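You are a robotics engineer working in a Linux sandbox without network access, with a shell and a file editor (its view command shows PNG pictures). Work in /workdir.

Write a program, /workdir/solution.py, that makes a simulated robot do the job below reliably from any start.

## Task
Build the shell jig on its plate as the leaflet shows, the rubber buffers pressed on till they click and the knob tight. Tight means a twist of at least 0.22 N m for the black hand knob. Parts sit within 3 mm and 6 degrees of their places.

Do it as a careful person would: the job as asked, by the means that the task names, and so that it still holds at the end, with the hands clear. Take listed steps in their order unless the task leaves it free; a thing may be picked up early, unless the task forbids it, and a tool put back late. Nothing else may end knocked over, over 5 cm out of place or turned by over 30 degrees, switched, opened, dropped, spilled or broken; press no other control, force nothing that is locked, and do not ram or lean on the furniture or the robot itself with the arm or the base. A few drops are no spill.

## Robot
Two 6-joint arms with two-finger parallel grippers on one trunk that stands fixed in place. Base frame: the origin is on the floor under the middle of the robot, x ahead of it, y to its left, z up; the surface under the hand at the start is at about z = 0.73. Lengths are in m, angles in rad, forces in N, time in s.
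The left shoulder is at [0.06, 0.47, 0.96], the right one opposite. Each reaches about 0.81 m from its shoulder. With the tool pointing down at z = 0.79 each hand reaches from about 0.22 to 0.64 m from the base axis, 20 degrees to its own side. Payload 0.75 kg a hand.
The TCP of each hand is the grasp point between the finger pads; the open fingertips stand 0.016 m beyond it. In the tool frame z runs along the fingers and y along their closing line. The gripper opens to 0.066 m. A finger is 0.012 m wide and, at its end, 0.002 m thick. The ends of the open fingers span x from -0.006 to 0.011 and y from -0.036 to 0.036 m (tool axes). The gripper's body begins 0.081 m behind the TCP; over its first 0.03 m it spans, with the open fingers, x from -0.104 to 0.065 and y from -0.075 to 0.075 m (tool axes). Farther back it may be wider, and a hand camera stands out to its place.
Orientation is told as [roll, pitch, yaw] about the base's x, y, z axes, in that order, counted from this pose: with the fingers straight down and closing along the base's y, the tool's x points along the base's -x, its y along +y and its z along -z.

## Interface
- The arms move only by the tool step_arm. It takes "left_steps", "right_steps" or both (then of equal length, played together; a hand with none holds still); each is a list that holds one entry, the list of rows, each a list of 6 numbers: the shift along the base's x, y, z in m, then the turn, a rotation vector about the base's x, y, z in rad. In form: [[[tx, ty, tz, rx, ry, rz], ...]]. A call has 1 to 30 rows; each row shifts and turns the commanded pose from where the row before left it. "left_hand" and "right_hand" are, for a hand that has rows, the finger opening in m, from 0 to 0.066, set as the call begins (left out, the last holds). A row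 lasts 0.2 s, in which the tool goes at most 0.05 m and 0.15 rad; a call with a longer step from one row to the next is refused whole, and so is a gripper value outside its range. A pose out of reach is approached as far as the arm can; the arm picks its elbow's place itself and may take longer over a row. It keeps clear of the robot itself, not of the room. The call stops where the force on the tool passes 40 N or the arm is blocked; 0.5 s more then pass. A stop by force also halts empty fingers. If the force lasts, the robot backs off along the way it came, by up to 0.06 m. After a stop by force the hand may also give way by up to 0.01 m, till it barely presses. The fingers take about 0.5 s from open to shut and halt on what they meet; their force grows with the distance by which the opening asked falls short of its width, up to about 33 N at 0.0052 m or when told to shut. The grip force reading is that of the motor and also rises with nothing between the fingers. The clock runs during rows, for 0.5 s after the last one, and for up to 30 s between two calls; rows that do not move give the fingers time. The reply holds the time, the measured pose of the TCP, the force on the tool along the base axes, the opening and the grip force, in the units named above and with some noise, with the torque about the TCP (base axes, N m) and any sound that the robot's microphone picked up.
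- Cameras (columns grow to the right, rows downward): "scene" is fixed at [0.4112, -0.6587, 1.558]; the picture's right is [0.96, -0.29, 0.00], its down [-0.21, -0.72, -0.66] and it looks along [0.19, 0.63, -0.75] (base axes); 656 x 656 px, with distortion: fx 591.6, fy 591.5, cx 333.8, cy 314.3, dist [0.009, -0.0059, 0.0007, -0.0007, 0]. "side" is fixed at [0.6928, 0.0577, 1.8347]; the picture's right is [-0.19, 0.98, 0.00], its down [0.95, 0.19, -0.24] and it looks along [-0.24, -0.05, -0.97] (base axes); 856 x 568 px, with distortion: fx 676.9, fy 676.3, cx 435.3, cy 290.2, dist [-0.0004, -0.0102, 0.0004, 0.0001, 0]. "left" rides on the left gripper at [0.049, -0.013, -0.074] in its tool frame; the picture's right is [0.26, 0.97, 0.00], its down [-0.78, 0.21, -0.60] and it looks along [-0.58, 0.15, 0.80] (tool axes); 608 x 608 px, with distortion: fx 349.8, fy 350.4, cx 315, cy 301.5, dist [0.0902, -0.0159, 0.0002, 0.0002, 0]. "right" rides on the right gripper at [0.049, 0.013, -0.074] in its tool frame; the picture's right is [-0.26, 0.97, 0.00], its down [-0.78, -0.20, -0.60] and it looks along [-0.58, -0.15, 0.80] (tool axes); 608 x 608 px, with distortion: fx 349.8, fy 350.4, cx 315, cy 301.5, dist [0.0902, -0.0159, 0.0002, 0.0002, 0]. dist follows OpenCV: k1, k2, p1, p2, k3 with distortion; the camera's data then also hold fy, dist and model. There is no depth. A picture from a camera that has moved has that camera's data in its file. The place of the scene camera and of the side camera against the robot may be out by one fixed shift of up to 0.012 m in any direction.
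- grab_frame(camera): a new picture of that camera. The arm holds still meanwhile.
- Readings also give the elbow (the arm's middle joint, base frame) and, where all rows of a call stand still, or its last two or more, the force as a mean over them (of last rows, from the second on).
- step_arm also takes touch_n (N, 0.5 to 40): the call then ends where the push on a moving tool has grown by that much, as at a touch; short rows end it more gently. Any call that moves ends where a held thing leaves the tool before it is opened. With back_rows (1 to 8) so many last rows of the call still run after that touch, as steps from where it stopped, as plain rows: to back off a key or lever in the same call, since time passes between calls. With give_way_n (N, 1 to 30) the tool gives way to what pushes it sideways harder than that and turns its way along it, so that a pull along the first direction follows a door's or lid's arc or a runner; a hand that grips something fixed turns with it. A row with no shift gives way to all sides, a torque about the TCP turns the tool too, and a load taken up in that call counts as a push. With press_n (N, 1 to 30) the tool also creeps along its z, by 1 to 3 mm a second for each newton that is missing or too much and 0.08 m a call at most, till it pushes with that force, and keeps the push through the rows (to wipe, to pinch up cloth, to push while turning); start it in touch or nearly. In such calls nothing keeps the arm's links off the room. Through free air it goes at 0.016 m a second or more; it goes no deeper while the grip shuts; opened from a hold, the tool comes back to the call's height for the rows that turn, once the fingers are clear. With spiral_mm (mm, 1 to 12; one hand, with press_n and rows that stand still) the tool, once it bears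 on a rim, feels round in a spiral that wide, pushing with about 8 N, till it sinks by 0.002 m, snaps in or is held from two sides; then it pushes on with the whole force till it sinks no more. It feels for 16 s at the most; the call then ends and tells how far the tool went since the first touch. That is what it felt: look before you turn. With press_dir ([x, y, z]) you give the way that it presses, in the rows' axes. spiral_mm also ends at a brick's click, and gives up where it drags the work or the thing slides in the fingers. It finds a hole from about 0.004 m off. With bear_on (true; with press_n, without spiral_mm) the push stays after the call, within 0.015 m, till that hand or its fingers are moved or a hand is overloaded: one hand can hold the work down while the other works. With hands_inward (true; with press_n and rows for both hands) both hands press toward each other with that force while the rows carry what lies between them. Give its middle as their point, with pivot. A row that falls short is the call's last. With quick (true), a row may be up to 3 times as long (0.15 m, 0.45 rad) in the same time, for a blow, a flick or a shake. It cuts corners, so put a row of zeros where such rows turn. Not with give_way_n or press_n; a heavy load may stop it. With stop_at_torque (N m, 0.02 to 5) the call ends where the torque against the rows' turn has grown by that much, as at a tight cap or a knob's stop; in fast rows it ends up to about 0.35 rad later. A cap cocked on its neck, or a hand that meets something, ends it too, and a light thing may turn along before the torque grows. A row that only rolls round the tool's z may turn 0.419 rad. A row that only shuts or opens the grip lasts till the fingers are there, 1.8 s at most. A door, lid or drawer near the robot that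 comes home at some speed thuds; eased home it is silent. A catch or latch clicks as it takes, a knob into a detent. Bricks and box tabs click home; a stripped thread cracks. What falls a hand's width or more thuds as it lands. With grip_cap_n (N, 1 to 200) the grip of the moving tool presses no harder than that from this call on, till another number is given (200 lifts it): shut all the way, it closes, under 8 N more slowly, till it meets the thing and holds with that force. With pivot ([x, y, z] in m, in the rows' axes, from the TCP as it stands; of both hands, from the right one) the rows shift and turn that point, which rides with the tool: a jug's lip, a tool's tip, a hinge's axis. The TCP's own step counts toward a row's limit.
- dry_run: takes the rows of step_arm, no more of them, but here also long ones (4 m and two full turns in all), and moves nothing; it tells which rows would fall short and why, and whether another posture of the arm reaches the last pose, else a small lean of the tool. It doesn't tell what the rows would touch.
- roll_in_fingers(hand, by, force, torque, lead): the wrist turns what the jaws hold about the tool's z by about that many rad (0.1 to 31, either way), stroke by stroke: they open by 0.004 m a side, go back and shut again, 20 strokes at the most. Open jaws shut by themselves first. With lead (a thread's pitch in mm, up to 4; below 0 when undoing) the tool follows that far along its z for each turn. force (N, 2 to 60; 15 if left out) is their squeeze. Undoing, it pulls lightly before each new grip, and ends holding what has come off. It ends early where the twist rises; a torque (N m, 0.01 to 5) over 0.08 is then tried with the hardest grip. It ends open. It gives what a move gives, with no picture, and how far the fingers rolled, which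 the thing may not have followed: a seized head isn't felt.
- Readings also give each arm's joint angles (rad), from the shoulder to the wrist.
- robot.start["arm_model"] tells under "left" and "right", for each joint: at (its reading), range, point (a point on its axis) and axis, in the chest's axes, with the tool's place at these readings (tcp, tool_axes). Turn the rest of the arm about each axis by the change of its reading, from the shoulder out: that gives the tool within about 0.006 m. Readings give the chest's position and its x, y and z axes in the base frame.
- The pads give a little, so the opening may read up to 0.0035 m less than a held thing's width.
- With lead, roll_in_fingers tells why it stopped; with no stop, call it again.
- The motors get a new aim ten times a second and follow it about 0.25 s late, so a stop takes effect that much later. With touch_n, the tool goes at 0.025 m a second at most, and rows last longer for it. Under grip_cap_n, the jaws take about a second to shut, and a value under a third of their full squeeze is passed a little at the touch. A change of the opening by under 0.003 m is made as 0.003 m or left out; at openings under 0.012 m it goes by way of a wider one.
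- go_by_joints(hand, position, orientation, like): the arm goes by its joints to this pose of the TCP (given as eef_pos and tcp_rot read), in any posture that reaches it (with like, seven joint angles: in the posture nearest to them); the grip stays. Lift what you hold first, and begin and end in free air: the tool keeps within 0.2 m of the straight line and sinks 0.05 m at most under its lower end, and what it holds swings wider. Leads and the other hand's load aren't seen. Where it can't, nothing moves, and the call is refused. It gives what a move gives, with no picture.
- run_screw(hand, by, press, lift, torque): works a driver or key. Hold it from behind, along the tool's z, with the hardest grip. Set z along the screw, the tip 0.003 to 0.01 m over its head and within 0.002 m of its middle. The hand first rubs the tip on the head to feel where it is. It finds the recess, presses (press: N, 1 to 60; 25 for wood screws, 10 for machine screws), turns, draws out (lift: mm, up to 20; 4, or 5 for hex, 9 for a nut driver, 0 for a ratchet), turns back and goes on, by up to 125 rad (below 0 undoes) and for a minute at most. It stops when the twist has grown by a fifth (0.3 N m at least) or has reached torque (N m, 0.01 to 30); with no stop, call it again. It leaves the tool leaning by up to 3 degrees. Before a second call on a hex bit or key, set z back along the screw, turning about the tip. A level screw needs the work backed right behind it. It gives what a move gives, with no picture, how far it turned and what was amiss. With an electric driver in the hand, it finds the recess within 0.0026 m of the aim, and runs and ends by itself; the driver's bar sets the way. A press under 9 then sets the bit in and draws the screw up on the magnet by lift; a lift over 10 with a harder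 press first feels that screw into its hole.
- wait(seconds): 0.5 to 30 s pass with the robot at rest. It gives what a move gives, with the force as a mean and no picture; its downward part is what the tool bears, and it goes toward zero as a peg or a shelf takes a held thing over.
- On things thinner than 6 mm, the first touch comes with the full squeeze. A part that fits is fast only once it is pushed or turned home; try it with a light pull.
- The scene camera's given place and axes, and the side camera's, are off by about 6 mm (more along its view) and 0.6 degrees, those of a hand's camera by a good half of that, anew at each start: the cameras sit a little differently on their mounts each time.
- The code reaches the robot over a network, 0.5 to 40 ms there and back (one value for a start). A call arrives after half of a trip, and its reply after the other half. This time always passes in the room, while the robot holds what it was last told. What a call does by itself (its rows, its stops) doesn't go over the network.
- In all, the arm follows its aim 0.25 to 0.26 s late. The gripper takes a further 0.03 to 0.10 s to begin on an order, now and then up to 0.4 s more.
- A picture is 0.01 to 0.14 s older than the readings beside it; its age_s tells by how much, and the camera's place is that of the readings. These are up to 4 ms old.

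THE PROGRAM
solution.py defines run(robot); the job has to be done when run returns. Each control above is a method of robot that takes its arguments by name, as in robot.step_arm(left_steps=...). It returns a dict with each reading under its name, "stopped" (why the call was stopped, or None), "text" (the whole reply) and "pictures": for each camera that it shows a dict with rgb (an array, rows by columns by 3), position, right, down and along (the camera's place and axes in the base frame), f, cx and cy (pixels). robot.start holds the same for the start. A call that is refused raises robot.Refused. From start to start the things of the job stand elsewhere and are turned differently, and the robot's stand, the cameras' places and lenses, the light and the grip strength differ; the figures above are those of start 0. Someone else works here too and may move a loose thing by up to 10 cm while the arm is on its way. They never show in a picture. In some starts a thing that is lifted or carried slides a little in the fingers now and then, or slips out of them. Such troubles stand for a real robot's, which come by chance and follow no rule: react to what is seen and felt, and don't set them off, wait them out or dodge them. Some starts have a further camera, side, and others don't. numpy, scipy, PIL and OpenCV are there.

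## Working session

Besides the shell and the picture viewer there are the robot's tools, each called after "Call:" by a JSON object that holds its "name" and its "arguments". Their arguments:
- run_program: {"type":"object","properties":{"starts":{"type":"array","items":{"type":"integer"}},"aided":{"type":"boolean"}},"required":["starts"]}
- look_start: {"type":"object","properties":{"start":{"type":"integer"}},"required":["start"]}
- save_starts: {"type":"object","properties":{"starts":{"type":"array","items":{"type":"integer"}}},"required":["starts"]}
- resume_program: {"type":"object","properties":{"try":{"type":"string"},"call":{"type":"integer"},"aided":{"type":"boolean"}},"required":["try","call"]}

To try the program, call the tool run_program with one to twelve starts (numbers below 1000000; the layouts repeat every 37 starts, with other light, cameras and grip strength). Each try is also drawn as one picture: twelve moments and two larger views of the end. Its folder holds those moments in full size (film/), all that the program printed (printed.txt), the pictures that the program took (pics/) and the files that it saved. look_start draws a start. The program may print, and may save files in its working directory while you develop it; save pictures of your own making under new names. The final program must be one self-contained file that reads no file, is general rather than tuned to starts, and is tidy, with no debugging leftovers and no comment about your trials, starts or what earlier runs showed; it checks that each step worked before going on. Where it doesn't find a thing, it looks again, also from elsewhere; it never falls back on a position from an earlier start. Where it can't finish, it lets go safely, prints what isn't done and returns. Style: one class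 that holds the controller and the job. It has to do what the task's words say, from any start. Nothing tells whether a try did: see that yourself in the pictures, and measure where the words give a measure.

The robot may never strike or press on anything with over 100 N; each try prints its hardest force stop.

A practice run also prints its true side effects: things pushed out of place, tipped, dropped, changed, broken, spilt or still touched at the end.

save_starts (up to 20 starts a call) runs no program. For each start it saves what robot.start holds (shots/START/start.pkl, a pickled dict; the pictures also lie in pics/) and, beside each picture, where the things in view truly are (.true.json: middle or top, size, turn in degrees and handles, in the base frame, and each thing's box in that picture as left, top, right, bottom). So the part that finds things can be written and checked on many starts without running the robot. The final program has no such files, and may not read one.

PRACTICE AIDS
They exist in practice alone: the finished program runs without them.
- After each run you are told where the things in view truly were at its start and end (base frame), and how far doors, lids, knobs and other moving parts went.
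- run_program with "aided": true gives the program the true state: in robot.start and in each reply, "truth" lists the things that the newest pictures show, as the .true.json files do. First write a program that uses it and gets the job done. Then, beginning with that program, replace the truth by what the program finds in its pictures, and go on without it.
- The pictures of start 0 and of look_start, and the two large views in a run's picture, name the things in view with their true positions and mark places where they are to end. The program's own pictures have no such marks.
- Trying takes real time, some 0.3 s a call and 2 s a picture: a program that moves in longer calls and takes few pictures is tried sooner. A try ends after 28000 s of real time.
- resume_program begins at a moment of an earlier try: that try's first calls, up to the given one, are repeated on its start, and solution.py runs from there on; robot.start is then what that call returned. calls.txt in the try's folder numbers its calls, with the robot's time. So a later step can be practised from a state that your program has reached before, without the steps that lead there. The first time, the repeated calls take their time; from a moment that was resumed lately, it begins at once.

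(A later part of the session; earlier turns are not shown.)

```bash
cd /workdir && cat src/c4*.py src/c5*.py
```

```text
    # ------------------------------------------------------------ finding the small parts
    def colours(self, arm, view):
        """Give a view its colour masks. The mat's colour is taken from it if it shows enough of the mat."""
        spots = np.stack(np.meshgrid(np.arange(MAT[0] + 8, MAT[1], 8), np.arange(MAT[2] + 8, 200, 8), 0), -1)
        spots = apply(self.board.T, spots.reshape(-1, 3) / 1000)
        pixels = project(view, spots[unit(spots - view.T[:3, 3]) @ view.T[:3, 2] > 0.6])
        u, v = pixels[in_sight(view, pixels)].astype(int).T
        seen = np.log(view.image[v, u] + 1)
        seen = seen[(np.abs(seen @ (-0.5, 1, -0.5) - 0.14) < 0.07) & (np.abs(seen @ (1, 0, -1)) < 0.25)]
        if len(seen) > 40:
            arm.mat_colour = np.exp(np.median(seen, axis=0))
        view.masks = colour_masks(view, arm.mat_colour)

    def refit(self, view, part, spread, reach):
        """Lay a part's edges on those of a view, and judge how well its edges and its colour agree with it."""
        others = [body for body in self.bodies if body is not part]
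        fit = align(view, [part], others + [part], middle(part), spread, reach)
        part.T = fit.motion @ part.T
        points = apply(part.T, part.shape.outline)
        part.shown = (in_sight(view, project(view, points)) & ~covered(view.T[:3, 3], points, others)).mean()
        part.fill, spill = colour_shares(view, part)
        part.score, part.contrast = fit.score, part.fill - spill
        i, j, z = self.cells(points)
        sunk = (self.ground[i, j] > z + 3).mean()
        part.merit = fit.score + 0.2 * np.log(fit.count + 1) + 0.1 * part.contrast + 0.08 * part.rests - 0.5 * sunk
        return fit

    def identify(self, view, kind, way, tries=4):
        """The part of a kind that best explains what a view shows around the ray `way`."""
        eye = view.T[:3, 3]

        def laid(R, level, ray, rests=True):
            part = self.body(kind, pose(R), rests=rests)
            high = self.board.T[2, 3] + level + middle(part)[2] - apply(part.T, part.shape.outline)[:, 2].min()
            part.T = pose(R, eye + ray * (high - eye[2]) / ray[2] - middle(part))
            return part

        spot = middle(laid(np.eye(3), 0, way))
        i, j, _ = self.cells(spot + np.c_[circle(0.025), np.zeros(32)])
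        levels = LEVELS[np.unique(np.abs(self.ground[i, j, None] / 1000 - LEVELS).argmin(1))]
        scale = view.f[0] / ((spot - eye) @ view.T[:3, 2])
        most = 8 if kind == 'strap' else 4
        steps = np.argwhere(np.ones((2 * most + 1,) * 2)) - most
        shifts = steps[:, None] * 0.0025 * scale
        colour = np.pad(view.masks[LOOKS[kind][0]], 1)[None]
        guesses = []
        for R, rests in ways_to_lie(kind):
            part = laid(R, levels[0], way)
            points, tangents = edge_points(view, [part], [part], 0.002 * scale)
            if len(points) > 8:
                pixels, direction = edge_directions(view, points, tangents)
                centre = project(view, middle(part)[None])
                scores = (nearness(view.maps, pixels + shifts, direction).mean(1) + 0.1 * np.log(len(points))
                          + 0.3 * nearness(colour, 0.8 * pixels + 0.2 * centre + shifts, 0).mean(1)
                          - 0.03 * (steps ** 2).sum(1) / most ** 2)
                guesses.append((scores.max(), rests, R, rays(view, centre + shifts[scores.argmax()])[0]))
        guesses.sort(key=lambda guess: -guess[0] - 0.2 * (abs(guess[2][2, 2]) > 0.99))
        found = []
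        for rests, count in ((True, 1 + min(tries, 10)), (False, tries)):
            for _, _, R, ray in [guess for guess in guesses if guess[1] == rests][:count]:
                for level in levels if rests else levels[:1]:
                    found.append(laid(R, level, ray, rests))
                    self.refit(view, found[-1], GUESS_SPREAD[rests], 0.002 * scale)
        for part in sorted(found, key=lambda part: -part.merit)[:2]:
            found.append(Record(**{**vars(part), 'rests': False}))
            self.refit(view, found[-1], GUESS_SPREAD[False], 0.0015 * scale)
        return max(found, key=lambda part: part.merit, default=None)

    def candidates(self, view):
        """Kinds and rays of the coloured patches that nothing known explains."""
        x, y = np.meshgrid(np.arange(*SEEK_AREA[:2], 2), np.arange(*SEEK_AREA[2:], 2), indexing='ij')
        spots = np.stack([x, y, 0 * x], -1) / 1000
        eye = apply(inverse(self.board.T), view.T[:3, 3])
        raised = spots + (eye - spots) * PLATE_TOP / 1000 / eye[2]
        sight = unit(spots - eye) @ self.board.T[:3, :3].T
        pixels = project(view, apply(self.board.T, spots.reshape(-1, 3)))
        seen = in_sight(view, pixels).reshape(x.shape) & (sight @ view.T[:3, 2] > 0.6) & (sight[..., 2] < -0.55)
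        u, v = (pixels.reshape(*x.shape, 2) * seen[..., None] + 0.5).astype(int).transpose(2, 0, 1)
        printed = within(PLATE_LABEL, raised, 2) | within(MAT_LABEL, spots, 2) | within((-32, 32, -62, 62), raised)
        plate, rack = within(PLATE, raised, 2), within(RACK_AREA, raised)
        for kind, (colour, radius, _) in LOOKS.items():
            mask = view.masks[colour][v, u]
            if kind == 'pin':
                mask = np.where(plate, view.masks['uneven'][v, u] & within(PLATE, raised, -9), mask)
            for cell in patches(mask & ~rack & ~(printed & (kind in ('pin', 'sleeve'))), seen, radius / 2):
                foot = apply(self.board.T, raised[cell] if plate[cell] else spots[cell]) + 0.001 * EZ
                if not covered(view.T[:3, 3], foot[None], self.bodies)[0]:
                    yield kind, sight[cell]

    def loose(self, kind=None):
        return [body for body in self.bodies if body.kind in LOOKS and kind in (None, body.kind)
                and not body.placed and all(body is not arm.held for arm in self.arms)]

    def lies_in(self, box, part):
        return within(box, apply(inverse(self.board.T), middle(part)))

    def forget(self, part):
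        self.bodies = [body for body in self.bodies if body is not part]

    def survey(self, view):
        """Bring the loose parts up to date with a view: follow them, forget those that are gone, add new ones."""
        for part in self.loose():
            sight = middle(part) - view.T[:3, 3]
            far = np.linalg.norm(sight)
            if far < 0.33 and sight[2] < -0.55 * far and sight @ view.T[:3, 2] > 0.6 * far:
                self.forget(part)
                again = Record(**vars(part))
                self.refit(view, again, FOLLOWING_SPREAD[part.rests], 0.0015 * view.f[0] / far)
                if again.shown > 0.8 and is_plain(again) and far < max(0.2, part.far):
                    part.T, part.far = again.T, far
                if again.shown < 0.8 or again.fill > (0.1 if part.kind == 'pin' else 0.55):
                    self.bodies.append(part)
        for kind, way in self.candidates(view):
            part = self.identify(view, kind, way)
            if (part and part.shown > 0.65 and is_plain(part) and self.lies_in(SEEK_AREA, part)
                    and all(np.linalg.norm(middle(part) - middle(other)) > 0.013 for other in self.loose())):
                part.far = np.linalg.norm(middle(part) - view.T[:3, 3])
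                self.bodies.append(part)

    def look_at(self, spot, distance, slant=0):
        """Survey a spot with the hand that has the nearer view of it. `slant` picks another side to look from."""
        arms = sorted(self.arms, key=lambda arm: np.linalg.norm(spot - SHOULDER[arm.side]))
        ribs = [body for body in self.landmarks() if body is not self.board]
        for screens, farther, arm in product((ribs, ()), (0, 0.05, 0.1), arms):
            T = None if arm.held else self.viewpoint(arm, spot, distance + farther, *SLANTS[slant % len(SLANTS)], screens)
            if T is not None:
                self.travel(arm, T)
                self.set_fingers(arm, OPEN)
                view = self.look(arm)
                self.survey(view)
                return view
        return None

    def missing(self):
        return [kind for kind in LOOKS
                if sum(body.kind == kind for body in self.bodies) < (6 if kind == 'buffer' else 1)]

    def seek(self, kinds, near=None, rounds=3):
        """Look over the table, round after round from other sides, till all parts of these kinds are known."""
        spots = [apply(self.board.T, (x / 1000, y / 1000, 0)) for x, y in SEEK_SPOTS]
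        if near is not None:
            spots = [np.r_[near[:2], spots[0][2]]] + sorted(spots, key=lambda spot: np.linalg.norm(spot - near))
        for slant in range(rounds):
            for spot in spots:
                if (slant or near is not None) and not set(kinds) & set(self.missing()):
                    return
                self.look_at(spot, 0.26 - 0.03 * slant, slant)

    def examine(self, part):
        """Look closely at a loose part and settle how it lies. False if it is not there."""
        doubts = 0
        for slant in range(3):
            view = self.look_at(middle(part), 0.16, slant)
            if not any(part is body for body in self.bodies):
                return False
            if view is not None:
                self.forget(part)
                found = self.identify(view, part.kind, unit(middle(part) - view.T[:3, 3]), 60)
                self.bodies.append(part)
                if found and found.shown > 0.65 and is_plain(found):
                    part.T, part.rests = found.T, found.rests
                    if found.score > (0.5 if part.kind == 'pin' else 0.58):
                        return True
                elif not found or found.shown > 0.65:
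                    doubts += 1
        if doubts == 3:
            self.forget(part)
        return doubts < 3

    # ------------------------------------------------------------ choosing grips
    def holds(self, part, T, rise, up=EZ, perch=None, host=None, skews=(0,)):
        """For each arm and grip, the easiest way to hold a part that stands at T, and on its way `up` from
        there by `rise`. Part and hand may be turned by one of the `skews`: sideways to perch a buffer
        on a peg, else about the vertical, as a lying part is when the fingers close on it."""
        kind, found = part.kind, {}
        self.chart(without=part)
        skins = {(width, spare): hand_skin(width + spare, width - 0.003)
                 for width in {grip.width for grip in self.grips[kind]} for spare in SPARES}
        sparse = {width: thinned(skins[width, min(SPARES)], 0.012) for width, _ in skins}
        upright = [T @ like for like in likenesses(kind)]
        about = T[:3, 3] - 0.002 * EZ if perch else middle(part)
        ways = np.array([nudged(way, np.r_[(unit(np.cross(way[:3, 1], EZ)) if perch else EZ) * skew, 0, 0, 0], about)
                         for way in upright for skew in skews])
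        tipped = np.tile(np.square(skews), len(upright))
        for arm, (k, grip) in product(self.arms, enumerate(self.grips[kind])):
            if perch not in (None, grip.perch):
                continue
            hands = ways @ grip.H
            usable = np.nonzero((hands[:, 2, 2] < -0.55) & (np.abs(hands[:, 2, 1]) < 0.5))[0]
            if not len(usable):
                continue
            costs = grip.cost + 2 * (1 + hands[:, 2, 2]) + 4 * np.abs(hands[:, 2, 1]) + 40 * tipped
            costs[usable] += np.maximum(*(strain(arm, hands[usable], high * up) for high in (0, rise)))
            usable = usable[costs[usable] < np.inf]
            best = Record(cost=np.inf)
            for n in sorted(usable[self.free(hands[usable], sparse[grip.width])], key=lambda n: costs[n]):
                for spare, narrow in SPARES.items():
                    if costs[n] + narrow < best.cost:
                        skin = skins[grip.width, spare]
                        total = costs[n] + narrow + CRAMPED.get(self.room(apply(hands[n], skin)), 0)
                        if total < best.cost and self.room(apply(hands[n], skin - BACK_OFF * EZ)) > 0:
                            best = Record(**{**vars(grip), 'cost': total, 'perch': perch}, arm=arm, T=ways[n], up=up,
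                                          host=host, upright=upright[n // len(skews)], opening=grip.width + spare)
            if best.cost < np.inf:
                found[arm.side, k] = best
        return found

    def target(self, place):
        return (place.host.part if place.host else self.board).T @ place.T

    def holds_at(self, part, place):
        """The ways to bring a part to a place. A buffer comes in aslant, clear of its rib's crown;
        on a peg that the arms hardly reach it is only perched."""
        T = self.target(place)
        if not len(place.entries):
            return self.holds(part, T, HOVER)
        if place.kind == 'knob':
            return self.strokes(part, T)
        host = place.host and place.host.part
        up = EZ + 0.2 * unit((T - host.T)[:3, 3] * (1, 1, 0)) if host else EZ
        found = self.holds(part, T, place.entries[0] + 0.01, up, False, host)
        if host and min((hold.cost for hold in found.values()), default=np.inf) > 5:
            found.update(self.holds(part, shifted(T, (PERCH + 0.001) * EZ), 0.015, up, True, host, PERCH_SKEWS))
        return found

    def strokes(self, knob, T):
        """For each arm and grip, the easiest stroke with the knob at T, of one to three fifths of a turn."""
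        self.chart(without=knob)
        skin, found = hand_skin(KNOB_OPENING), {}
        ways = [T @ pose(turn(-EZ * k * KNOB_STEP)) for k in range(30)]
        for arm, (k, grip) in product(self.arms, enumerate(self.grips['knob'])):
            if -grip.H[2, 2] > 0.85:
                costs = strain(arm, ways @ grip.H, 0.012 * EZ)
                for n in np.nonzero(costs < np.inf)[0]:
                    costs[n] += CRAMPED.get(self.room(apply(ways[n] @ grip.H, skin)), 0)
                cost, n, steps = min((np.roll(costs, -n)[:steps + 1].max() + 24 / steps, n, steps)
                                     for n in range(30) for steps in (6, 12, 18))
                if cost < np.inf:
                    found[arm.side, k] = Record(**{**vars(grip), 'cost': cost + grip.cost + 30 * (1 + grip.H[2, 2])}, arm=arm,
                                                T=ways[n], up=EZ, host=None, opening=KNOB_OPENING, angle=steps * KNOB_STEP)
        return found

    def free_spots(self, part):
        """Free spots on the mat (mm): one that both arms reach, and for each arm one where it can turn the part over."""
        spots = np.array([(x, y, 0) for x in range(-140, 61, 20) for y in range(-380, 181, 10) if x < -130 or y < -235])
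        at = apply(self.board.T, spots / 1000)
        others = [apply(body.T, body.shape.outline) for body in self.loose() if body is not part] + [at[:1] + EZ]
        crowded = 8 * np.maximum(0.06 + 0.025 * (part.kind == 'strap') - cKDTree(np.vstack(others)).query(at)[0], 0)
        far = np.array([np.linalg.norm((at - shoulder)[:, :2], axis=1) for shoulder in SHOULDER.values()])
        return spots[np.argmin([far.max(0) + crowded, *np.abs(far - 0.38) + 2 * crowded], axis=1)]

    def stops(self, part, lying):
        """Places on the mat where a part can be put down, to be taken anew."""
        spots = self.free_spots(part)
        if not lying:
            return [place(part.kind, spot, heading=heading) for spot in spots
                    for heading in (np.arange(6) * np.pi / 3 if part.kind == 'strap' else [0])]
        stops, centre = [], LOOKS[part.kind][2] * EZ
        for spot, k in product(spots[1:], range(8 * (part.kind != 'strap'))):
            R = turn(EZ * k * np.pi / 4) @ turn(EX * np.pi / 2)
            stops.append(place(part.kind, spot - R @ centre - 1000 * part.shape.outline[:, 1].min() * EZ, points=[centre]))
            stops[-1].T[:3, :3] = R
        return stops

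    def next_move(self, part, goals):
        """The first move on the easiest way to one of the places `goals`: the hold to take the part by,
        the place to put it, and the hold there."""
        def easiest(holds, nodes):
            return min(((node.rest + holds[key].cost + node.weight * node.holds[key].cost + part.shunned.get(key, 0), key, node)
                        for node in nodes for key in holds.keys() & node.holds.keys()),
                       key=lambda link: link[0], default=(np.inf, None, None))

        here = self.holds(part, part.T, 0.04, skews=LYING_SKEWS if abs(part.T[2, 2]) < 0.4 else (0,))
        nodes = [Record(place=goal, holds=holds, rest=0.0, weight=2) for goal, holds in goals]
        least = 2 * min((hold.cost for node in nodes for hold in node.holds.values()), default=np.inf)
        for lying in (False, True) if here and least < np.inf and part.kind in LOOKS else ():
            if easiest(here, nodes)[0] < least + (4 if lying else 2) * STOP_COST + 2:
                break
            more = [Record(place=stop, holds=self.holds_at(part, stop), rest=np.inf, weight=1) for stop in self.stops(part, lying)]
            nodes += more
            for node in more + more:
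                node.rest = easiest(node.holds, nodes)[0] + STOP_COST
        cost, key, node = easiest(here, nodes)
        if cost == np.inf:
            raise RuntimeError('there is no way to get at the %s' % part.kind)
        part.shunned[key] = part.shunned.get(key, 0) + 1
        return here[key], node.place, node.holds[key]

    def fingertip_pose(self, part, spot):
        """The easiest way for an arm to set its shut fingertips on a spot of a part: arm, hand pose, point of touch."""
        self.chart(without=part)
        skin, best = hand_skin(0), Record(cost=np.inf)
        for arm, aside, lean, roll in product(self.arms, np.radians(range(-60, 61, 10)), np.radians(range(0, 46, 5)),
                                              np.radians((0, -45, 45, -90, 90))):
            R = tool_axes(heading_to(arm.side, spot) + aside, lean, roll)
            tip = TIP + TIP_SIZE * np.clip(-4 * R[2], -1, 1)
            T = pose(R, spot - R @ tip)
            cost = 4 * lean ** 2 + abs(aside) + strain(arm, [T], HOVER * EZ)[0]
            if cost < best.cost:
                cost += 2 * CRAMPED.get(self.room(apply(T, skin) - 0.003 * EZ), 0)
            if cost < best.cost:
                best = Record(cost=cost, arm=arm, T=T, tip=tip)
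        if best.cost == np.inf:
            raise RuntimeError('no finger gets onto the %s' % part.kind)
        return best.arm, best.T, best.tip
```

```bash
cd /workdir && cat src/c6*.py src/c7*.py
```

```text
    # ------------------------------------------------------------ taking and setting
    def follow(self, view, part, usual, unusual):
        """Lay a part that is not held on its edges in a view. False if they are not there."""
        fit, _ = find_again(view, part, self.bodies, middle(part), usual, unusual)
        if fit.score > 0.38:
            part.T = fit.motion @ part.T
        return fit.score > 0.38

    def pick(self, part, hold):
        arm = hold.arm
        part.T = hold.upright
        ahead = inverse(part.T) @ hold.T @ hold.H
        away = -(part.T @ ahead)[:3, 2]
        back = self.approach(arm, part.T @ ahead, BACK_OFF * away, hold.opening)
        if not self.follow(self.look(arm), part, FOLLOWING_SPREAD[part.rests], GUESS_SPREAD[part.rests]):
            raise RuntimeError('the %s is no longer where it was' % part.kind)
        self.arrive(arm, shifted(part.T @ ahead, back - 0.016 * away), 0.012 * away, within=0.0015)
        self.arrive(arm, part.T @ ahead, 0.014 * away, within=0.0013)
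        self.set_fingers(arm, 0, grip_cap_n=hold.force)
        if not -0.0055 < arm.gap - hold.width < 0.0035:
            raise RuntimeError('the fingers did not close on the %s' % part.kind)
        pad = pose(p=apply(hold.H, PAD))
        off = twist_between(inverse(self.hand(arm)) @ part.T @ pad, inverse(hold.H) @ pad)
        arm.held, arm.grip = part, nudged(inverse(hold.H), off * (0, 1, 0, 1, 0, 1), PAD)
        arm.taken, arm.load, part.fixed = arm.grip, MASS.get(part.kind, 0.01), False
        arm.source = Record(**{**vars(hold), 'T': part.T @ ahead @ inverse(hold.H), 'gap': arm.gap})
        self.shift(arm, 0.03 * EZ)

    def observe(self, hold):
        """Find where the hand truly is, how the part sits in it, and how the rib stands that it is to go on."""
        view = self.look(hold.arm)
        if self.see_held(hold.arm, view) < (0.25 if hold.arm.held.kind in LOOKS else 0.35):
            raise RuntimeError('the %s is not to be seen in the hand' % hold.arm.held.kind)
        if hold.host:
            peg = hold.upright[:3, 3]
            fit = align(view, [hold.host], self.bodies, peg, HOST_SPREAD, 3)
            if fit.score > 0.38:
                hold.host.T = fit.motion @ hold.host.T
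                hold.T, hold.upright = (shifted(T, apply(fit.motion, peg) - peg) for T in (hold.T, hold.upright))

    def has_slid(self, arm):
        """Whether a small part has slid so far that the pads may lose it."""
        moved = twist_between(arm.grip @ arm.source.H @ pose(p=PAD), pose(p=PAD))
        return arm.held.kind in LOOKS and np.linalg.norm(moved * (0.02, 0.02, 0.02, 1, 1, 1)) > 0.0055

    def is_caught(self, hold):
        """Whether a held buffer has taken hold of its peg, which swells it."""
        arm = hold.arm
        return bool(hold.host) and (self.clicked or arm.gap > arm.source.gap + 0.0012 and self.is_centred(hold))

    def is_centred(self, hold):
        """Whether a held buffer is in line with its peg. Beside it, it can tip and seem to go down."""
        return not hold.host or np.linalg.norm((hold.arm.held.T - hold.T)[:2, 3]) < 0.0028

    def push(self, arm, point, force, steps=3):
        """Bear down at a point with a force, little by little."""
        lead = torques(arm.side, arm.q, point, -force * EZ) / STIFFNESS
        slack = arm.q + usual_lag(arm.side, arm.q, np.sign(lead) * (np.abs(lead) > 0.002), arm.load)
        self.send(arm, [chain(arm.side, slack + lead * k / steps)[0] for k in range(1, steps + 1)], pause=2)

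    def press(self, arm, point, forces):
        """Bear down at a point of the hand, harder and harder, till there is a click."""
        for force in forces:
            if not self.clicked and np.linalg.norm(self.reading[arm.side + '_contact_force']) < 32:
                self.push(arm, apply(self.hand(arm), point), force, 4)
        self.ease(arm)

    def ease(self, arm):
        """Take a push off."""
        self.send(arm, between(arm.aim, self.slack(arm), 0.02))

    def height(self, arm, target, points):
        return (apply(arm.held.T, points) - apply(target, points))[:, 2].mean()

    def lower(self, arm, target, height, points, force, short):
        """Let a held part down to a height over its target, if need be with a push. False if it stays `short` of that."""
        left = self.height(arm, target, points) - height
        if left > short:
            self.shift(arm, -left * EZ, step=0.003 + 0.03 * left)
        for share in (0.5, 1):
            if self.height(arm, target, points) - height > short:
                self.push(arm, apply(arm.held.T, points).mean(0), share * force)
        return self.height(arm, target, points) - height <= short

    def hand_for(self, hold):
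        """The hand's pose that has the held part at its place. To perch a part, the hand keeps the turn that was planned."""
        T = pose((hold.T @ hold.H @ hold.arm.grip)[:3, :3], hold.T[:3, 3]) if hold.perch else hold.T
        return T @ inverse(hold.arm.grip)

    def hover(self, hold, height):
        self.travel(hold.arm, shifted(self.hand_for(hold), height * EZ + HOVER * hold.up))
        self.observe(hold)

    def enter(self, hold, entry, depth, points):
        """Lead a held part some depth into a mouth that it meets at the height `entry`. The way in is first
        rehearsed in the air. After a miss the part is looked at anew."""
        arm, back = hold.arm, (0.01 + depth) * hold.up
        for attempt, wide in enumerate((0, 0, 0.0011, 0.0011, 0.0011, 0.002, 0.002, 0.002)):
            if self.has_slid(arm):
                raise RuntimeError('the %s has slid in the fingers' % arm.held.kind)
            aside = wide * (EX * np.cos(2.1 * attempt + (attempt > 4)) + EY * np.sin(2.1 * attempt + (attempt > 4)))
            mouth = shifted(self.hand_for(hold), aside + entry * EZ)
            self.arrive(arm, shifted(mouth, 0.005 * hold.up), back, apply(arm.grip, points))
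            self.come_in(arm, shifted(mouth, -depth * hold.up), back, apply(arm.grip, points).mean(0))
            for force in (2.5, 6):
                down = self.lower(arm, hold.T, entry - depth, points, force, depth / 2)
                if down and self.is_centred(hold) or self.is_caught(hold):
                    return
                if down or hold.perch or self.height(arm, hold.T, points) > entry - 0.001:
                    break
            self.shift(arm, HOVER * hold.up)
            self.observe(hold)
        raise RuntimeError('the %s does not go in' % arm.held.kind)

    def put(self, hold, entries, points):
        """Bring a held part over its place, lead it through the mouths on its way and let it down."""
        arm, target = hold.arm, hold.T
        self.hover(hold, max(entries, default=0))
        if not len(entries):
            self.arrive(arm, shifted(self.hand_for(hold), 0.004 * EZ), 0.012 * EZ, apply(arm.grip, points), 0.0015)
        for entry in entries:
            if entry < entries[0] - 2 * HOVER:
                self.lower(arm, target, entry + HOVER, points, 3, 0.004)
                self.observe(hold)
            self.enter(hold, entry, min(entry, 0.005), points)
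        return self.lower(arm, target, -0.001, points, 5 if len(entries) else 2, 0.001)

    def release(self, arm, opening):
        """Open the fingers and draw them back."""
        self.ease(arm)
        self.set_fingers(arm, opening)
        arm.held, arm.load = None, 0.0
        self.shift(arm, -BACK_OFF * self.hand(arm)[:3, 2])

    def perch(self, hold, points):
        """Set a buffer on a peg's tip and let it go. The finger that it then leans on stands it up, and it slides down."""
        arm, hold.T = hold.arm, shifted(hold.T, -0.001 * EZ)
        self.hover(hold, 0)
        self.enter(hold, 0.01 - PERCH, 0.01 - PERCH, points)
        self.ease(arm)
        self.set_fingers(arm, 0.025)
        arm.held, arm.load, hand = None, 0.0, self.hand(arm)
        lower = -np.sign(hand[2, 1]) * hand[:3, 1]
        beside = (apply(hand, TIP) + lower * arm.opening / 2 - hold.upright[:3, 3]) @ unit(lower * (1, 1, 0))
        inward = unit(lower * (1, 1, 0)) * (0.011 - beside) * (abs(hand[2, 1]) > 0.1)
        self.glide(arm, shifted(hand, inward + 0.006 * EZ), shifted(hand, inward + 0.016 * EZ), step=0.003)
        self.shift(arm, -HOVER * hand[:3, 2])

    def press_home(self, part):
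        """Press on a part's top with the shut fingertips of the arm that does so best, and tell which that was."""
        def top():
            return apply(part.T, part.shape.outline[:, 2].max() * EZ)

        arm, T, tip = self.fingertip_pose(part, top())
        back = self.approach(arm, T, HOVER * EZ, 0.035)
        self.follow(self.look(arm), part, SEATED_SPREAD, SEATED_SPREAD)
        self.set_fingers(arm, 0, grip_cap_n=FULL_GRIP)
        T = shifted(T, top() - apply(T, tip))
        self.arrive(arm, shifted(T, 0.005 * EZ), 0.015 * EZ, [tip], 0.001)
        self.come_in(arm, shifted(T, -0.003 * EZ), 0.015 * EZ, tip)
        self.press(arm, tip, (3, 7, 10, 13, 16) if part.kind == 'buffer' else (3, 7))
        self.glide(arm, shifted(T, back))
        self.set_fingers(arm, 0.035)
        return arm


    # ------------------------------------------------------------ the knob
    def stroke(self, hold, start, end, step=0.14):
        """Lead the hand clockwise round the stud from one angle to another, as it holds the knob on its way down.
        Tells the twist with which the knob then resists."""
        arm = hold.arm
        hands = (shifted(hold.T, max(hold.height - PITCH * angle / (2 * np.pi), -0.0005) * EZ)
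                 @ pose(turn(-EZ * angle)) @ hold.H
                 for angle in np.linspace(start, end, 2 + int(abs(end - start) / step))[1:])
        self.drive(arm, [self.joints(arm, hand) for hand in hands])
        return -np.dot(self.reading[arm.side + '_moment'], self.pose_read(arm)[:3, 2])

    def regrip(self, hold, force):
        """Let go of the knob, go back to where the strokes begin, and take it again."""
        arm, half = hold.arm, hold.angle / 2
        angle = half - wrap(half + turn_between(self.hand(arm)[:3, :3], (hold.T @ hold.H)[:3, :3])[2])
        if arm.opening == 0:
            self.ease(arm)
            self.set_fingers(arm, KNOB_OPENING)
            self.stroke(hold, angle, 0)
        self.set_fingers(arm, 0, grip_cap_n=force)
        if abs(arm.gap - hold.width) > 0.005:
            raise RuntimeError('the fingers did not close on the knob')

    def start_thread(self, hold, place):
        """Set the held knob on the stud, and turn it under a light push till a light pull no longer lifts it."""
        arm = hold.arm
        self.hover(hold, place.entries[0])
        self.enter(hold, place.entries[0], 0.0035, place.points)
        hold.H = inverse(arm.grip)
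        for _ in range(6):
            self.push(arm, arm.held.T[:3, 3], 3)
            hold.height = self.height(arm, hold.T, place.points) - 0.003
            self.stroke(hold, 0, hold.angle, 0.1)
            hold.height = self.height(arm, hold.T, place.points)
            self.push(arm, arm.held.T[:3, 3], -3)
            if self.height(arm, hold.T, place.points) < hold.height + 0.002:
                return self.release(arm, KNOB_OPENING)
            self.lower(arm, hold.T, hold.height, place.points, 3, 0.001)
            self.regrip(hold, FULL_GRIP)
        raise RuntimeError("the knob's thread does not take")

    def wind(self, hold, force, angle, step, twist):
        """Take the knob anew and turn it by an angle, step by step. True as soon as it resists with the twist."""
        self.regrip(hold, force)
        for start in np.arange(0, angle - step / 2, step):
            if self.stroke(hold, start, start + step) > twist:
                return True
        hold.height -= PITCH * angle / (2 * np.pi)
        return False

    def tighten(self, place):
        """Run the knob down in a grip that slips before the thread is strained, then draw it tight slowly.
        Tells which arm has done so."""
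        knob = place.part
        hold = min(self.strokes(knob, self.target(place)).values(), key=lambda hold: hold.cost, default=None)
        if hold is None:
            raise RuntimeError('no hand can turn the knob')
        arm, hold.height = hold.arm, self.misfit(knob, place)[1]
        hand = shifted(hold.T @ hold.H, hold.height * EZ)
        self.approach(arm, hand, -BACK_OFF * hand[:3, 2], KNOB_OPENING)
        self.look(arm)
        self.arrive(arm, hand, -0.015 * hand[:3, 2], within=0.0013)
        for _ in range(50):
            if (self.wind(hold, SLIPPING_GRIP, hold.angle, 3 * KNOB_STEP, SEATED_TWIST)
                    and self.wind(hold, FULL_GRIP, 0.6, 0.025, TIGHT_TWIST)):
                self.release(arm, KNOB_OPENING)
                knob.T = shifted(knob.T, -self.misfit(knob, place)[1] * EZ)
                return arm
        raise RuntimeError('the knob does not get tight')
```

```bash
cd /workdir && cat src/c8*.py src/tail.py; sed -n 80,200p harness.py; cat e6.py
```

```text
    # ------------------------------------------------------------ the job
    def prepare(self):
        """Find how the cameras sit, where the board is, how the arms err and where the small parts lie."""
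        for arm in self.arms:
            self.find_mount(arm)
        for arm in self.arms:
            self.command(arm, self.park_pose(arm))
        first = self.robot.start['pictures']
        self.find_board([make_view(first[camera]) for camera in CAMERAS if camera in first] + [self.picture('scene')])
        for arm in self.arms:
            self.calibrate(arm)

    def set_down(self, hold, points):
        """Put the held part on the mat, and see how it has come to lie."""
        part = hold.arm.held
        self.put(hold, (), points)
        self.release(hold.arm, hold.opening)
        part.T, part.rests = shifted(hold.T, (part.T - hold.T)[:3, 3] * (1, 1, 0)), True
        if not self.follow(self.look(hold.arm), part, FOLLOWING_SPREAD[True], GUESS_SPREAD[True]):
            raise RuntimeError('the %s did not stay where it was put' % part.kind)

    def carry(self, part, goals):
        """Take a part, by way of as many stops on the mat as it needs, till it is held as one of the goals asks."""
        goals = [(goal, self.holds_at(part, goal)) for goal in goals]
        for _ in range(5):
            take, place, hold = self.next_move(part, goals)
            self.pick(part, take)
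            if any(place is goal for goal, _ in goals):
                return hold
            self.set_down(hold, place.points)
        raise RuntimeError('the %s does not come to lie as it should' % part.kind)

    def clear_site(self):
        """Move aside the loose parts that the jig would bury or hide from the hands."""
        for kind in list(self.lost):
            self.seek([kind], self.lost.pop(kind), 1)
        for part in self.loose():
            if self.lies_in(BUILDING_SITE, part) and self.examine(part):
                stops = self.stops(part, False)
                self.set_down(self.carry(part, stops), stops[0].points)

    def choose(self, kind):
        """The part of a kind that is next: the nearest rib in the rack, or the loose part with the most room."""
        if kind not in LOOKS:
            rib = next(body for body in self.bodies if body.kind == kind and not body.placed)
            views = (self.look_at(middle(rib), 0.26, slant) for slant in range(3))
            if rib.fixed or any(view and self.follow(view, rib, FOLLOWING_SPREAD[True], RACKED_SPREAD) for view in views):
                return rib
            raise RuntimeError('the %s is not in the rack' % kind)
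        for _ in range(4):
            if kind in self.lost or not self.loose(kind):
                self.seek([kind], self.lost.pop(kind, None), 1 if self.loose(kind) else 3)
            for part in sorted(self.loose(kind), key=lambda part: (part.troubles, -self.elbow_room(part)))[:1]:
                if self.examine(part):
                    return part
                self.lost[kind] = middle(part)
        raise RuntimeError('no %s is to be found' % kind)

    def elbow_room(self, part):
        return min((np.linalg.norm(middle(part) - middle(other)) for other in self.loose() if other is not part), default=1)

    def likest(self, T, kind, other):
        """Of the poses that make no difference from T for a kind of part, the one turned most like another."""
        return min((T @ like for like in likenesses(kind)), key=lambda T: np.abs(T - other)[:3, :3].sum())

    def misfit(self, part, place):
        """How far a part is beside its place and above it, and how much it leans."""
        target = self.target(place)
        T = self.likest(part.T, part.kind, target)
        off = apply(T, place.points) - apply(target, place.points)
        return np.linalg.norm(off[:, :2], axis=1).max(), off[:, 2].max(), np.arccos(min(T[2, 2], 1))

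    def insert(self, hold, place):
        """Put the held part in its place and let go of it."""
        if place.kind == 'knob':
            return self.start_thread(hold, place)
        if hold.perch:
            return self.perch(hold, place.points)
        self.put(hold, place.entries, place.points)
        if place.kind == 'buffer':
            self.press(hold.arm, PAD, (8, 11))
        self.release(hold.arm, hold.opening)

    def bring(self, place):
        """Fetch a part and put it in its place, and tell which arm did. After a trouble on the way in, the part
        is drawn out again, unless it is caught there or has left the hand right over its place."""
        part = self.choose(place.kind)
        part.troubles += 1
        hold = self.carry(part, [place])
        arm, self.clicked = hold.arm, False
        try:
            self.insert(hold, place)
        except RuntimeError:
            beside, above, _ = self.misfit(part, place)
            threaded = place.kind == 'knob' and above < place.entries[0] - 0.002
            if arm.held and arm.gap > SHUT and not threaded and not self.is_caught(hold):
                self.shift(arm, max(place.entries[0] + 0.01 - above, 0) * hold.up * (beside < 0.01))
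                raise
            if beside > 0.004:
                raise
            self.release(arm, hold.opening)
        if place.kind != 'knob':
            part.T = shifted(self.target(place), 0.002 * EZ * (place.kind == 'buffer' and not self.clicked))
        place.part, part.placed = part, True
        return arm

    def sits(self, arm, place):
        """Look, if need be from more sides, whether the part that was put in a place is all the way down.
        A buffer that hangs askew on its peg counts as there, since a push sets it straight."""
        part, unusual = place.part, TURNED_SPREAD if place.kind == 'knob' else GUESS_SPREAD[False]
        believed, askew = part.T, False
        for k in range(3):
            view = self.look_at(middle(part), 0.16, k - 1) if k or not arm else self.look(arm)
            askew |= bool(view and place.host) and colour_shares(view, part)[0] > 0.4
            if view and self.follow(view, part, SEATED_SPREAD, unusual):
                beside, above, lean = self.misfit(part, place)
                if beside < 0.003 and lean < 0.6 and above < place.entries[0]:
                    return above < 0.002 and lean < 0.07
                part.T = believed
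        if not askew:
            place.part, part.placed = None, False
            self.lose(part)
            raise RuntimeError('the %s is not in its place' % part.kind)
        part.T = shifted(self.target(place), PERCH * EZ)
        return False

    def fill(self, place):
        """Bring a part to its place and see that it is home: a buffer once it has clicked, the knob once it is tight."""
        arm = None if place.part else self.bring(place)
        for pushes in range(4):
            if pushes:
                arm = self.tighten(place) if place.kind == 'knob' else self.press_home(place.part)
            fast = {'buffer': self.clicked, 'knob': pushes > 0}.get(place.kind, True)
            place.done = place.kind == 'buffer' and fast or self.sits(arm, place) and fast
            if place.done:
                place.part.fixed = place.kind not in LOOKS
                return
        raise RuntimeError('the %s does not go home' % place.kind)

    # ------------------------------------------------------------ troubles
    def lose(self, part):
        """Note that a part has to be looked for."""
        if part.kind in LOOKS:
            self.forget(part)
            self.lost[part.kind] = middle(part)

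    def put_back(self, arm):
        """Put a held part back where it was taken."""
        part, hold = arm.held, arm.source
        if part.kind in LOOKS:
            return self.set_down(hold, np.array([LOOKS[part.kind][2] * EZ]) / 1000)
        foot = part.shape.outline[:, 2].min()
        self.put(hold, [RACK_HIGH / 1000], np.array([(-0.045, 0, foot), (0.045, 0, foot)]))
        self.release(arm, hold.opening)
        part.T = hold.T

    def recover(self):
        """Put back what is still held, by feel if it can't be made out, note what is lost, and get the hands clear."""
        for arm in self.arms:
            with suppress(RuntimeError):
                if arm.held and arm.gap > SHUT:
                    self.put_back(arm)
            with suppress(RuntimeError):
                if arm.held and arm.gap > SHUT:
                    self.travel(arm, shifted(arm.source.T @ arm.source.H, 2 * HOVER * EZ))
                    self.glide(arm, arm.source.T @ arm.source.H, step=0.003)
            part, arm.held = arm.held, None
            if part:
                self.lose(part)
                part.T = arm.source.T
            if arm.opening == 0:
                self.release(arm, min(arm.gap + 0.012, OPEN))
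            self.settle(arm)

    def persist(self, step, *arguments, tries=5):
        """Do a step, and do it anew after a trouble."""
        for left in reversed(range(tries)):
            try:
                return step(*arguments)
            except RuntimeError as trouble:
                print('Trouble:', trouble)
                self.recover()
                if not left:
                    raise

    def build(self):
        try:
            self.prepare()
            self.persist(self.seek, list(LOOKS), None, 2)
            with suppress(RuntimeError):
                self.persist(self.clear_site)
            for place in self.places:
                self.persist(self.fill, place)
        except (RuntimeError, self.robot.Refused) as trouble:
            print('Gave up:', trouble)
        for arm in self.arms:
            with suppress(RuntimeError, self.robot.Refused):
                self.park(arm)
        left = [place.kind for place in self.places if not place.done]
        print('Not done: ' + ', '.join(left) if left else 'The jig is built and its knob is tight.')


def run(robot):
    JigBuilder(robot).build()
        super().fill(pl); s.checkpoint('p%d'%k)
    def recover(s):
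        e=sys.exc_info()[1]; s.p('!!! TROUBLE',e,[f.name for f in traceback.extract_tb(e.__traceback__) if f.name!='persist'][::1][-9:] if e else ''); super().recover(); s.p('recovered')
    def sits(s,arm,pl):
        r=super().sits(arm,pl); s.p('  sits',r,mm(s.misfit(pl.part,pl))); return r
    def stroke(s,hold,a,e,*k,**o):
        r=super().stroke(hold,a,e,*k,**o)
        if e>a: s.tw=getattr(s,'tw','')+' %.2f/%.1f'%(r,hold.arm.gap*1000)
        return r
    def wind(s,hold,*a):
        s.tw=''; r=super().wind(hold,*a); s.p('  wind',mm(hold.height),a[0],r,s.tw); return r
    def observe(s,hold):
        T=hold.T; super().observe(hold)
        if hold.host: s.p('  peg moved',mm(hold.T[:3,3]-T[:3,3]))
    def dump(s):
        s.flush()
        pickle.dump(dict(views=[{k:x for k,x in vars(v).items() if k not in('image','hidden','masks','maps')} for v in s.views],drives=s.drives,log=s.robot.log,errors=[a.error for a in s.arms]),open('dev.pkl','wb'))
        print('real %.0f s, of it robot %.0f s, calls %d, pictures %d, sim %.0f s'%(time.time()-s.robot.t0,s.robot.tr,s.robot.n,s.robot.np,s.reading['time_s']),'MB',__import__('resource').getrusage(0).ru_maxrss//1024)
    def checkpoint(s,name):
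        st={k:v for k,v in vars(s).items() if k not in('robot','shapes','grips','map','views','drives','reading','ground')}
        class P(pickle.Pickler):
            def persistent_id(_,o): return next((k for k,x in s.shapes.items() if x is o),None)
        with open('ck_%s.pkl'%name,'wb') as f: P(f).dump(st)
        s.p('CHECKPOINT',name)
    def restore(s):
        import io,base64,zlib
        class U(pickle.Unpickler):
            def persistent_load(_,k): return s.shapes[k]
        sts=[U(io.BytesIO(zlib.decompress(base64.b64decode(d)))).load() for d in CKS]
        st=min(sts,key=lambda st:sum(np.abs(a.q-c.q).sum() for a,c in zip(st['arms'],s.arms)))
        log('restore',sum(np.abs(a.q-c.q).sum() for a,c in zip(st['arms'],s.arms)))
        vars(s).update(st); s.chart_ground()
        s.read(s.robot.start)
def run(robot):
    b=Dev(robot)
    try: main(b)
    except Exception as e: traceback.print_exc(file=LOG); print('EXC',repr(e))
    b.dump()
def main(b): b.build()
```

```bash
cd /workdir && ls runs | tail -12; for s in 200 210; do echo "=========== $s"; awk '/=== PLACE 14/{f=1} /=== PLACE 15/{f=0} f' runs/031_start$s/log.txt | cut -c1-230 | grep -v "arrive\|look " | head -70; done
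```

```text
030_start202
030_start209
030_start212
030_start216
031_start185
031_start198
031_start200
031_start210
031_start214
031_start218
031_start246
031_start249
=========== 200
[548 3373s] === PLACE 14 strap
[551 3382s] examine True strap [-109.8 -304.0 5.6] tilt 0 rests True TRUE [-112.0 -303.0 6.0] tilt 0
[551 3383s] PLAN 0s strap [-109.8 -304.0 5.6] tilt 0 
     take right cost 1.8 pad [0.0 0.0 9.0] rel 0 lean 0 skew 0 cam over open 38 q [ 0.49  0.52  1.9   0.09  0.7  -0.99] 
     put  right cost 2.7 pad [0.0 0.0 9.0] rel 0 lean 0 skew 0 cam under open 38 q [ 0.61  0.96  0.89  0.09  1.28 -0.93] at [0.0 -161.8 32.7] tilt 0
[554 3393s]   follow True [-0.2 -0.3 -2.1 -2.0 0.3 -0.3] strap [-111.8 -303.7 5.3] tilt 0 TRUE [-112.0 -303.0 6.0] tilt 0
   STOPPED 559 stopped in row 7 (right hand): the held thing left the tool; the commanded pose is now the measured one
[560 3407s] picked strap gap 0.0
[560 3407s] !!! TROUBLE the right arm was stopped: stopped in row 7 (right hand): the held thing left the tool; the commanded pose is now the measured one ['carry', 'pick', 'pick', 'shift', 'glide', 'drive', 'drive', 'send', 'send
[565 3414s] recovered
[565 3414s] === PLACE 14 strap
[565 3414s] seek ['strap']
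[568 3423s] sought; missing []
      strap [-110.7 -303.0 5.8] tilt 0 0.73
[570 3431s] examine True strap [-110.5 -303.1 5.6] tilt 0 rests True TRUE [-113.0 -303.0 6.0] tilt 0
[570 3432s] PLAN 0s strap [-110.5 -303.1 5.6] tilt 0 
     take right cost 1.8 pad [0.0 0.0 9.0] rel 0 lean 0 skew 0 cam over open 38 q [ 0.49  0.52  1.9   0.09  0.7  -0.99] 
     put  right cost 2.7 pad [0.0 0.0 9.0] rel 0 lean 0 skew 0 cam under open 38 q [ 0.61  0.96  0.89  0.09  1.27 -0.93] at [0.0 -161.8 32.7] tilt 0
[573 3443s]   follow True [0.0 -0.2 -2.6 -2.2 0.3 -0.3] strap [-112.6 -302.9 5.3] tilt 0 TRUE [-113.0 -303.0 6.0] tilt 0
[577 3457s] picked strap gap 0.0254
   STOPPED 578 stopped in row 22 (right hand): the held thing left the tool; the commanded pose is now the measured one
[579 3467s] !!! TROUBLE the right arm was stopped: stopped in row 22 (right hand): the held thing left the tool; the commanded pose is now the measured one ['bring', 'insert', 'put', 'hover', 'travel', 'drive', 'drive', 'send', 's
[584 3474s] recovered
[584 3474s] === PLACE 14 strap
[584 3474s] seek ['strap']
[587 3491s] sought; missing []
      strap [-36.7 -189.4 20.6] tilt 0 0.73
[589 3503s] examine True strap [-36.6 -189.4 20.7] tilt 0 rests True TRUE [-37.0 -189.0 21.0] tilt 180
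[589 3505s] PLAN 1s strap [-36.6 -189.4 20.7] tilt 0 
     take right cost 3.5 pad [0.0 0.0 9.0] rel 0 lean 0 skew -0 cam under open 33 q [ 0.61  0.82  1.25  0.09  1.06 -1.01] 
     put  right cost 2.7 pad [0.0 0.0 9.0] rel 0 lean 0 skew 0 cam under open 38 q [ 0.61  0.98  0.87  0.09  1.28 -0.93] at [0.0 -161.8 32.7] tilt 0
[592 3518s]   follow True [-0.5 -0.1 -1.1 0.1 0.4 -0.1] strap [-36.6 -189.0 20.6] tilt 0 TRUE [-37.0 -189.0 21.0] tilt 180
[596 3531s] picked strap gap 0.0254
[598 3540s]   held 0.66 grip [1.9 1.2 -1.4 0.7 0.0 -0.6] strap [0.1 -162.5 81.3] tilt 0 TRUE [0.0 -162.0 81.0] tilt 180
[602 3559s]   lower to 18.3 True calls 0 off [-0.8 0.8 1.3 0.5 0.1 0.8]
[604 3572s]     push 2.5 moved [0.9 -1.2 0.0 -0.0 0.0 -0.1] F [11.5, 7.5, 11.7] gap 0.0254
[605 3577s]     push 5 moved [0.2 0.6 -0.5 -0.0 -0.1 -0.3] F [-4.5, -3.9, 16.0] gap 0.0254
[605 3577s]   lower to -1.0 False calls 3 off [2.5 -2.6 4.2 0.6 0.4 2.2]
[609 3589s]   follow True [-2.2 0.7 0.3 0.8 0.2 -0.1] strap [0.8 -161.5 38.6] tilt 0 TRUE [1.0 -161.0 39.0] tilt 180
[609 3589s]   sits True [0.8 -0.0 2.4]
[609 3589s] CHECKPOINT p14
=========== 210
[545 3478s] === PLACE 14 strap
[548 3487s] examine True strap [-139.9 -304.1 5.6] tilt 0 rests True TRUE [-140.0 -303.0 6.0] tilt 0
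[548 3488s] PLAN 0s strap [-139.9 -304.1 5.6] tilt 0 
     take right cost 2.1 pad [0.0 0.0 9.0] rel 6 lean 6 skew 0 cam under open 38 q [ 0.52  0.48  2.01  0.12  0.63 -1.21] 
     put  right cost 2.6 pad [0.0 0.0 9.0] rel 6 lean 6 skew 0 cam under open 38 q [ 0.62  0.96  0.92  0.05  1.23 -1.01] at [0.0 -161.8 32.7] tilt 0
[551 3498s]   follow True [-0.5 -0.6 -1.9 -0.3 0.3 -0.1] strap [-140.2 -303.7 5.5] tilt 0 TRUE [-140.0 -303.0 6.0] tilt 0
   STOPPED 556 stopped in row 7 (right hand): the held thing left the tool; the commanded pose is now the measured one
[557 3514s] picked strap gap 0.0
[557 3514s] !!! TROUBLE the right arm was stopped: stopped in row 7 (right hand): the held thing left the tool; the commanded pose is now the measured one ['carry', 'pick', 'pick', 'shift', 'glide', 'drive', 'drive', 'send', 'send
[562 3520s] recovered
[562 3520s] === PLACE 14 strap
[562 3520s] seek ['strap']
[565 3534s] sought; missing []
      strap [-139.2 -303.1 5.8] tilt 0 0.74
[567 3545s] examine True strap [-139.6 -303.1 5.6] tilt 0 rests True TRUE [-140.0 -303.0 6.0] tilt 0
[567 3546s] PLAN 1s strap [-139.6 -303.1 5.6] tilt 0 
     take right cost 2.1 pad [0.0 0.0 9.0] rel 6 lean 6 skew 0 cam under open 38 q [ 0.52  0.48  2.01  0.12  0.63 -1.22] 
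     put  right cost 2.6 pad [0.0 0.0 9.0] rel 6 lean 6 skew 0 cam under open 38 q [ 0.62  0.96  0.91  0.05  1.23 -1.01] at [0.0 -161.8 32.7] tilt 0
[570 3557s]   follow True [-0.5 -0.1 -1.8 -0.4 0.3 -0.1] strap [-139.9 -302.8 5.5] tilt 0 TRUE [-140.0 -303.0 6.0] tilt 0
[575 3572s] picked strap gap 0.0253
[577 3586s]   held 0.67 grip [1.7 -2.2 1.5 -0.7 -0.0 -0.5] strap [-0.6 -160.7 82.0] tilt 0 TRUE [0.0 -160.0 82.0] tilt 0
[580 3600s]   lower to 18.3 True calls 0 off [-0.8 2.3 -3.2 0.7 0.6 0.0]
[582 3614s]     push 2.5 moved [0.9 -2.5 -0.1 0.0 -0.0 -0.1] F [12.8, 8.6, 11.6] gap 0.0253
[583 3620s]     push 5 moved [-0.6 -3.9 1.3 -0.0 -0.0 -0.0] F [0.0, -0.1, 14.9] gap 0.0253
[583 3620s]   lower to -1.0 False calls 3 off [-0.0 -2.4 -7.0 1.1 0.4 1.4]
[587 3633s]   follow True [-2.4 -2.8 -3.7 0.6 0.3 -0.2] strap [0.6 -161.4 38.5] tilt 0 TRUE [1.0 -161.0 39.0] tilt 0
[587 3633s]   sits True [0.7 -0.1 3.7]
[587 3633s] CHECKPOINT p14
```

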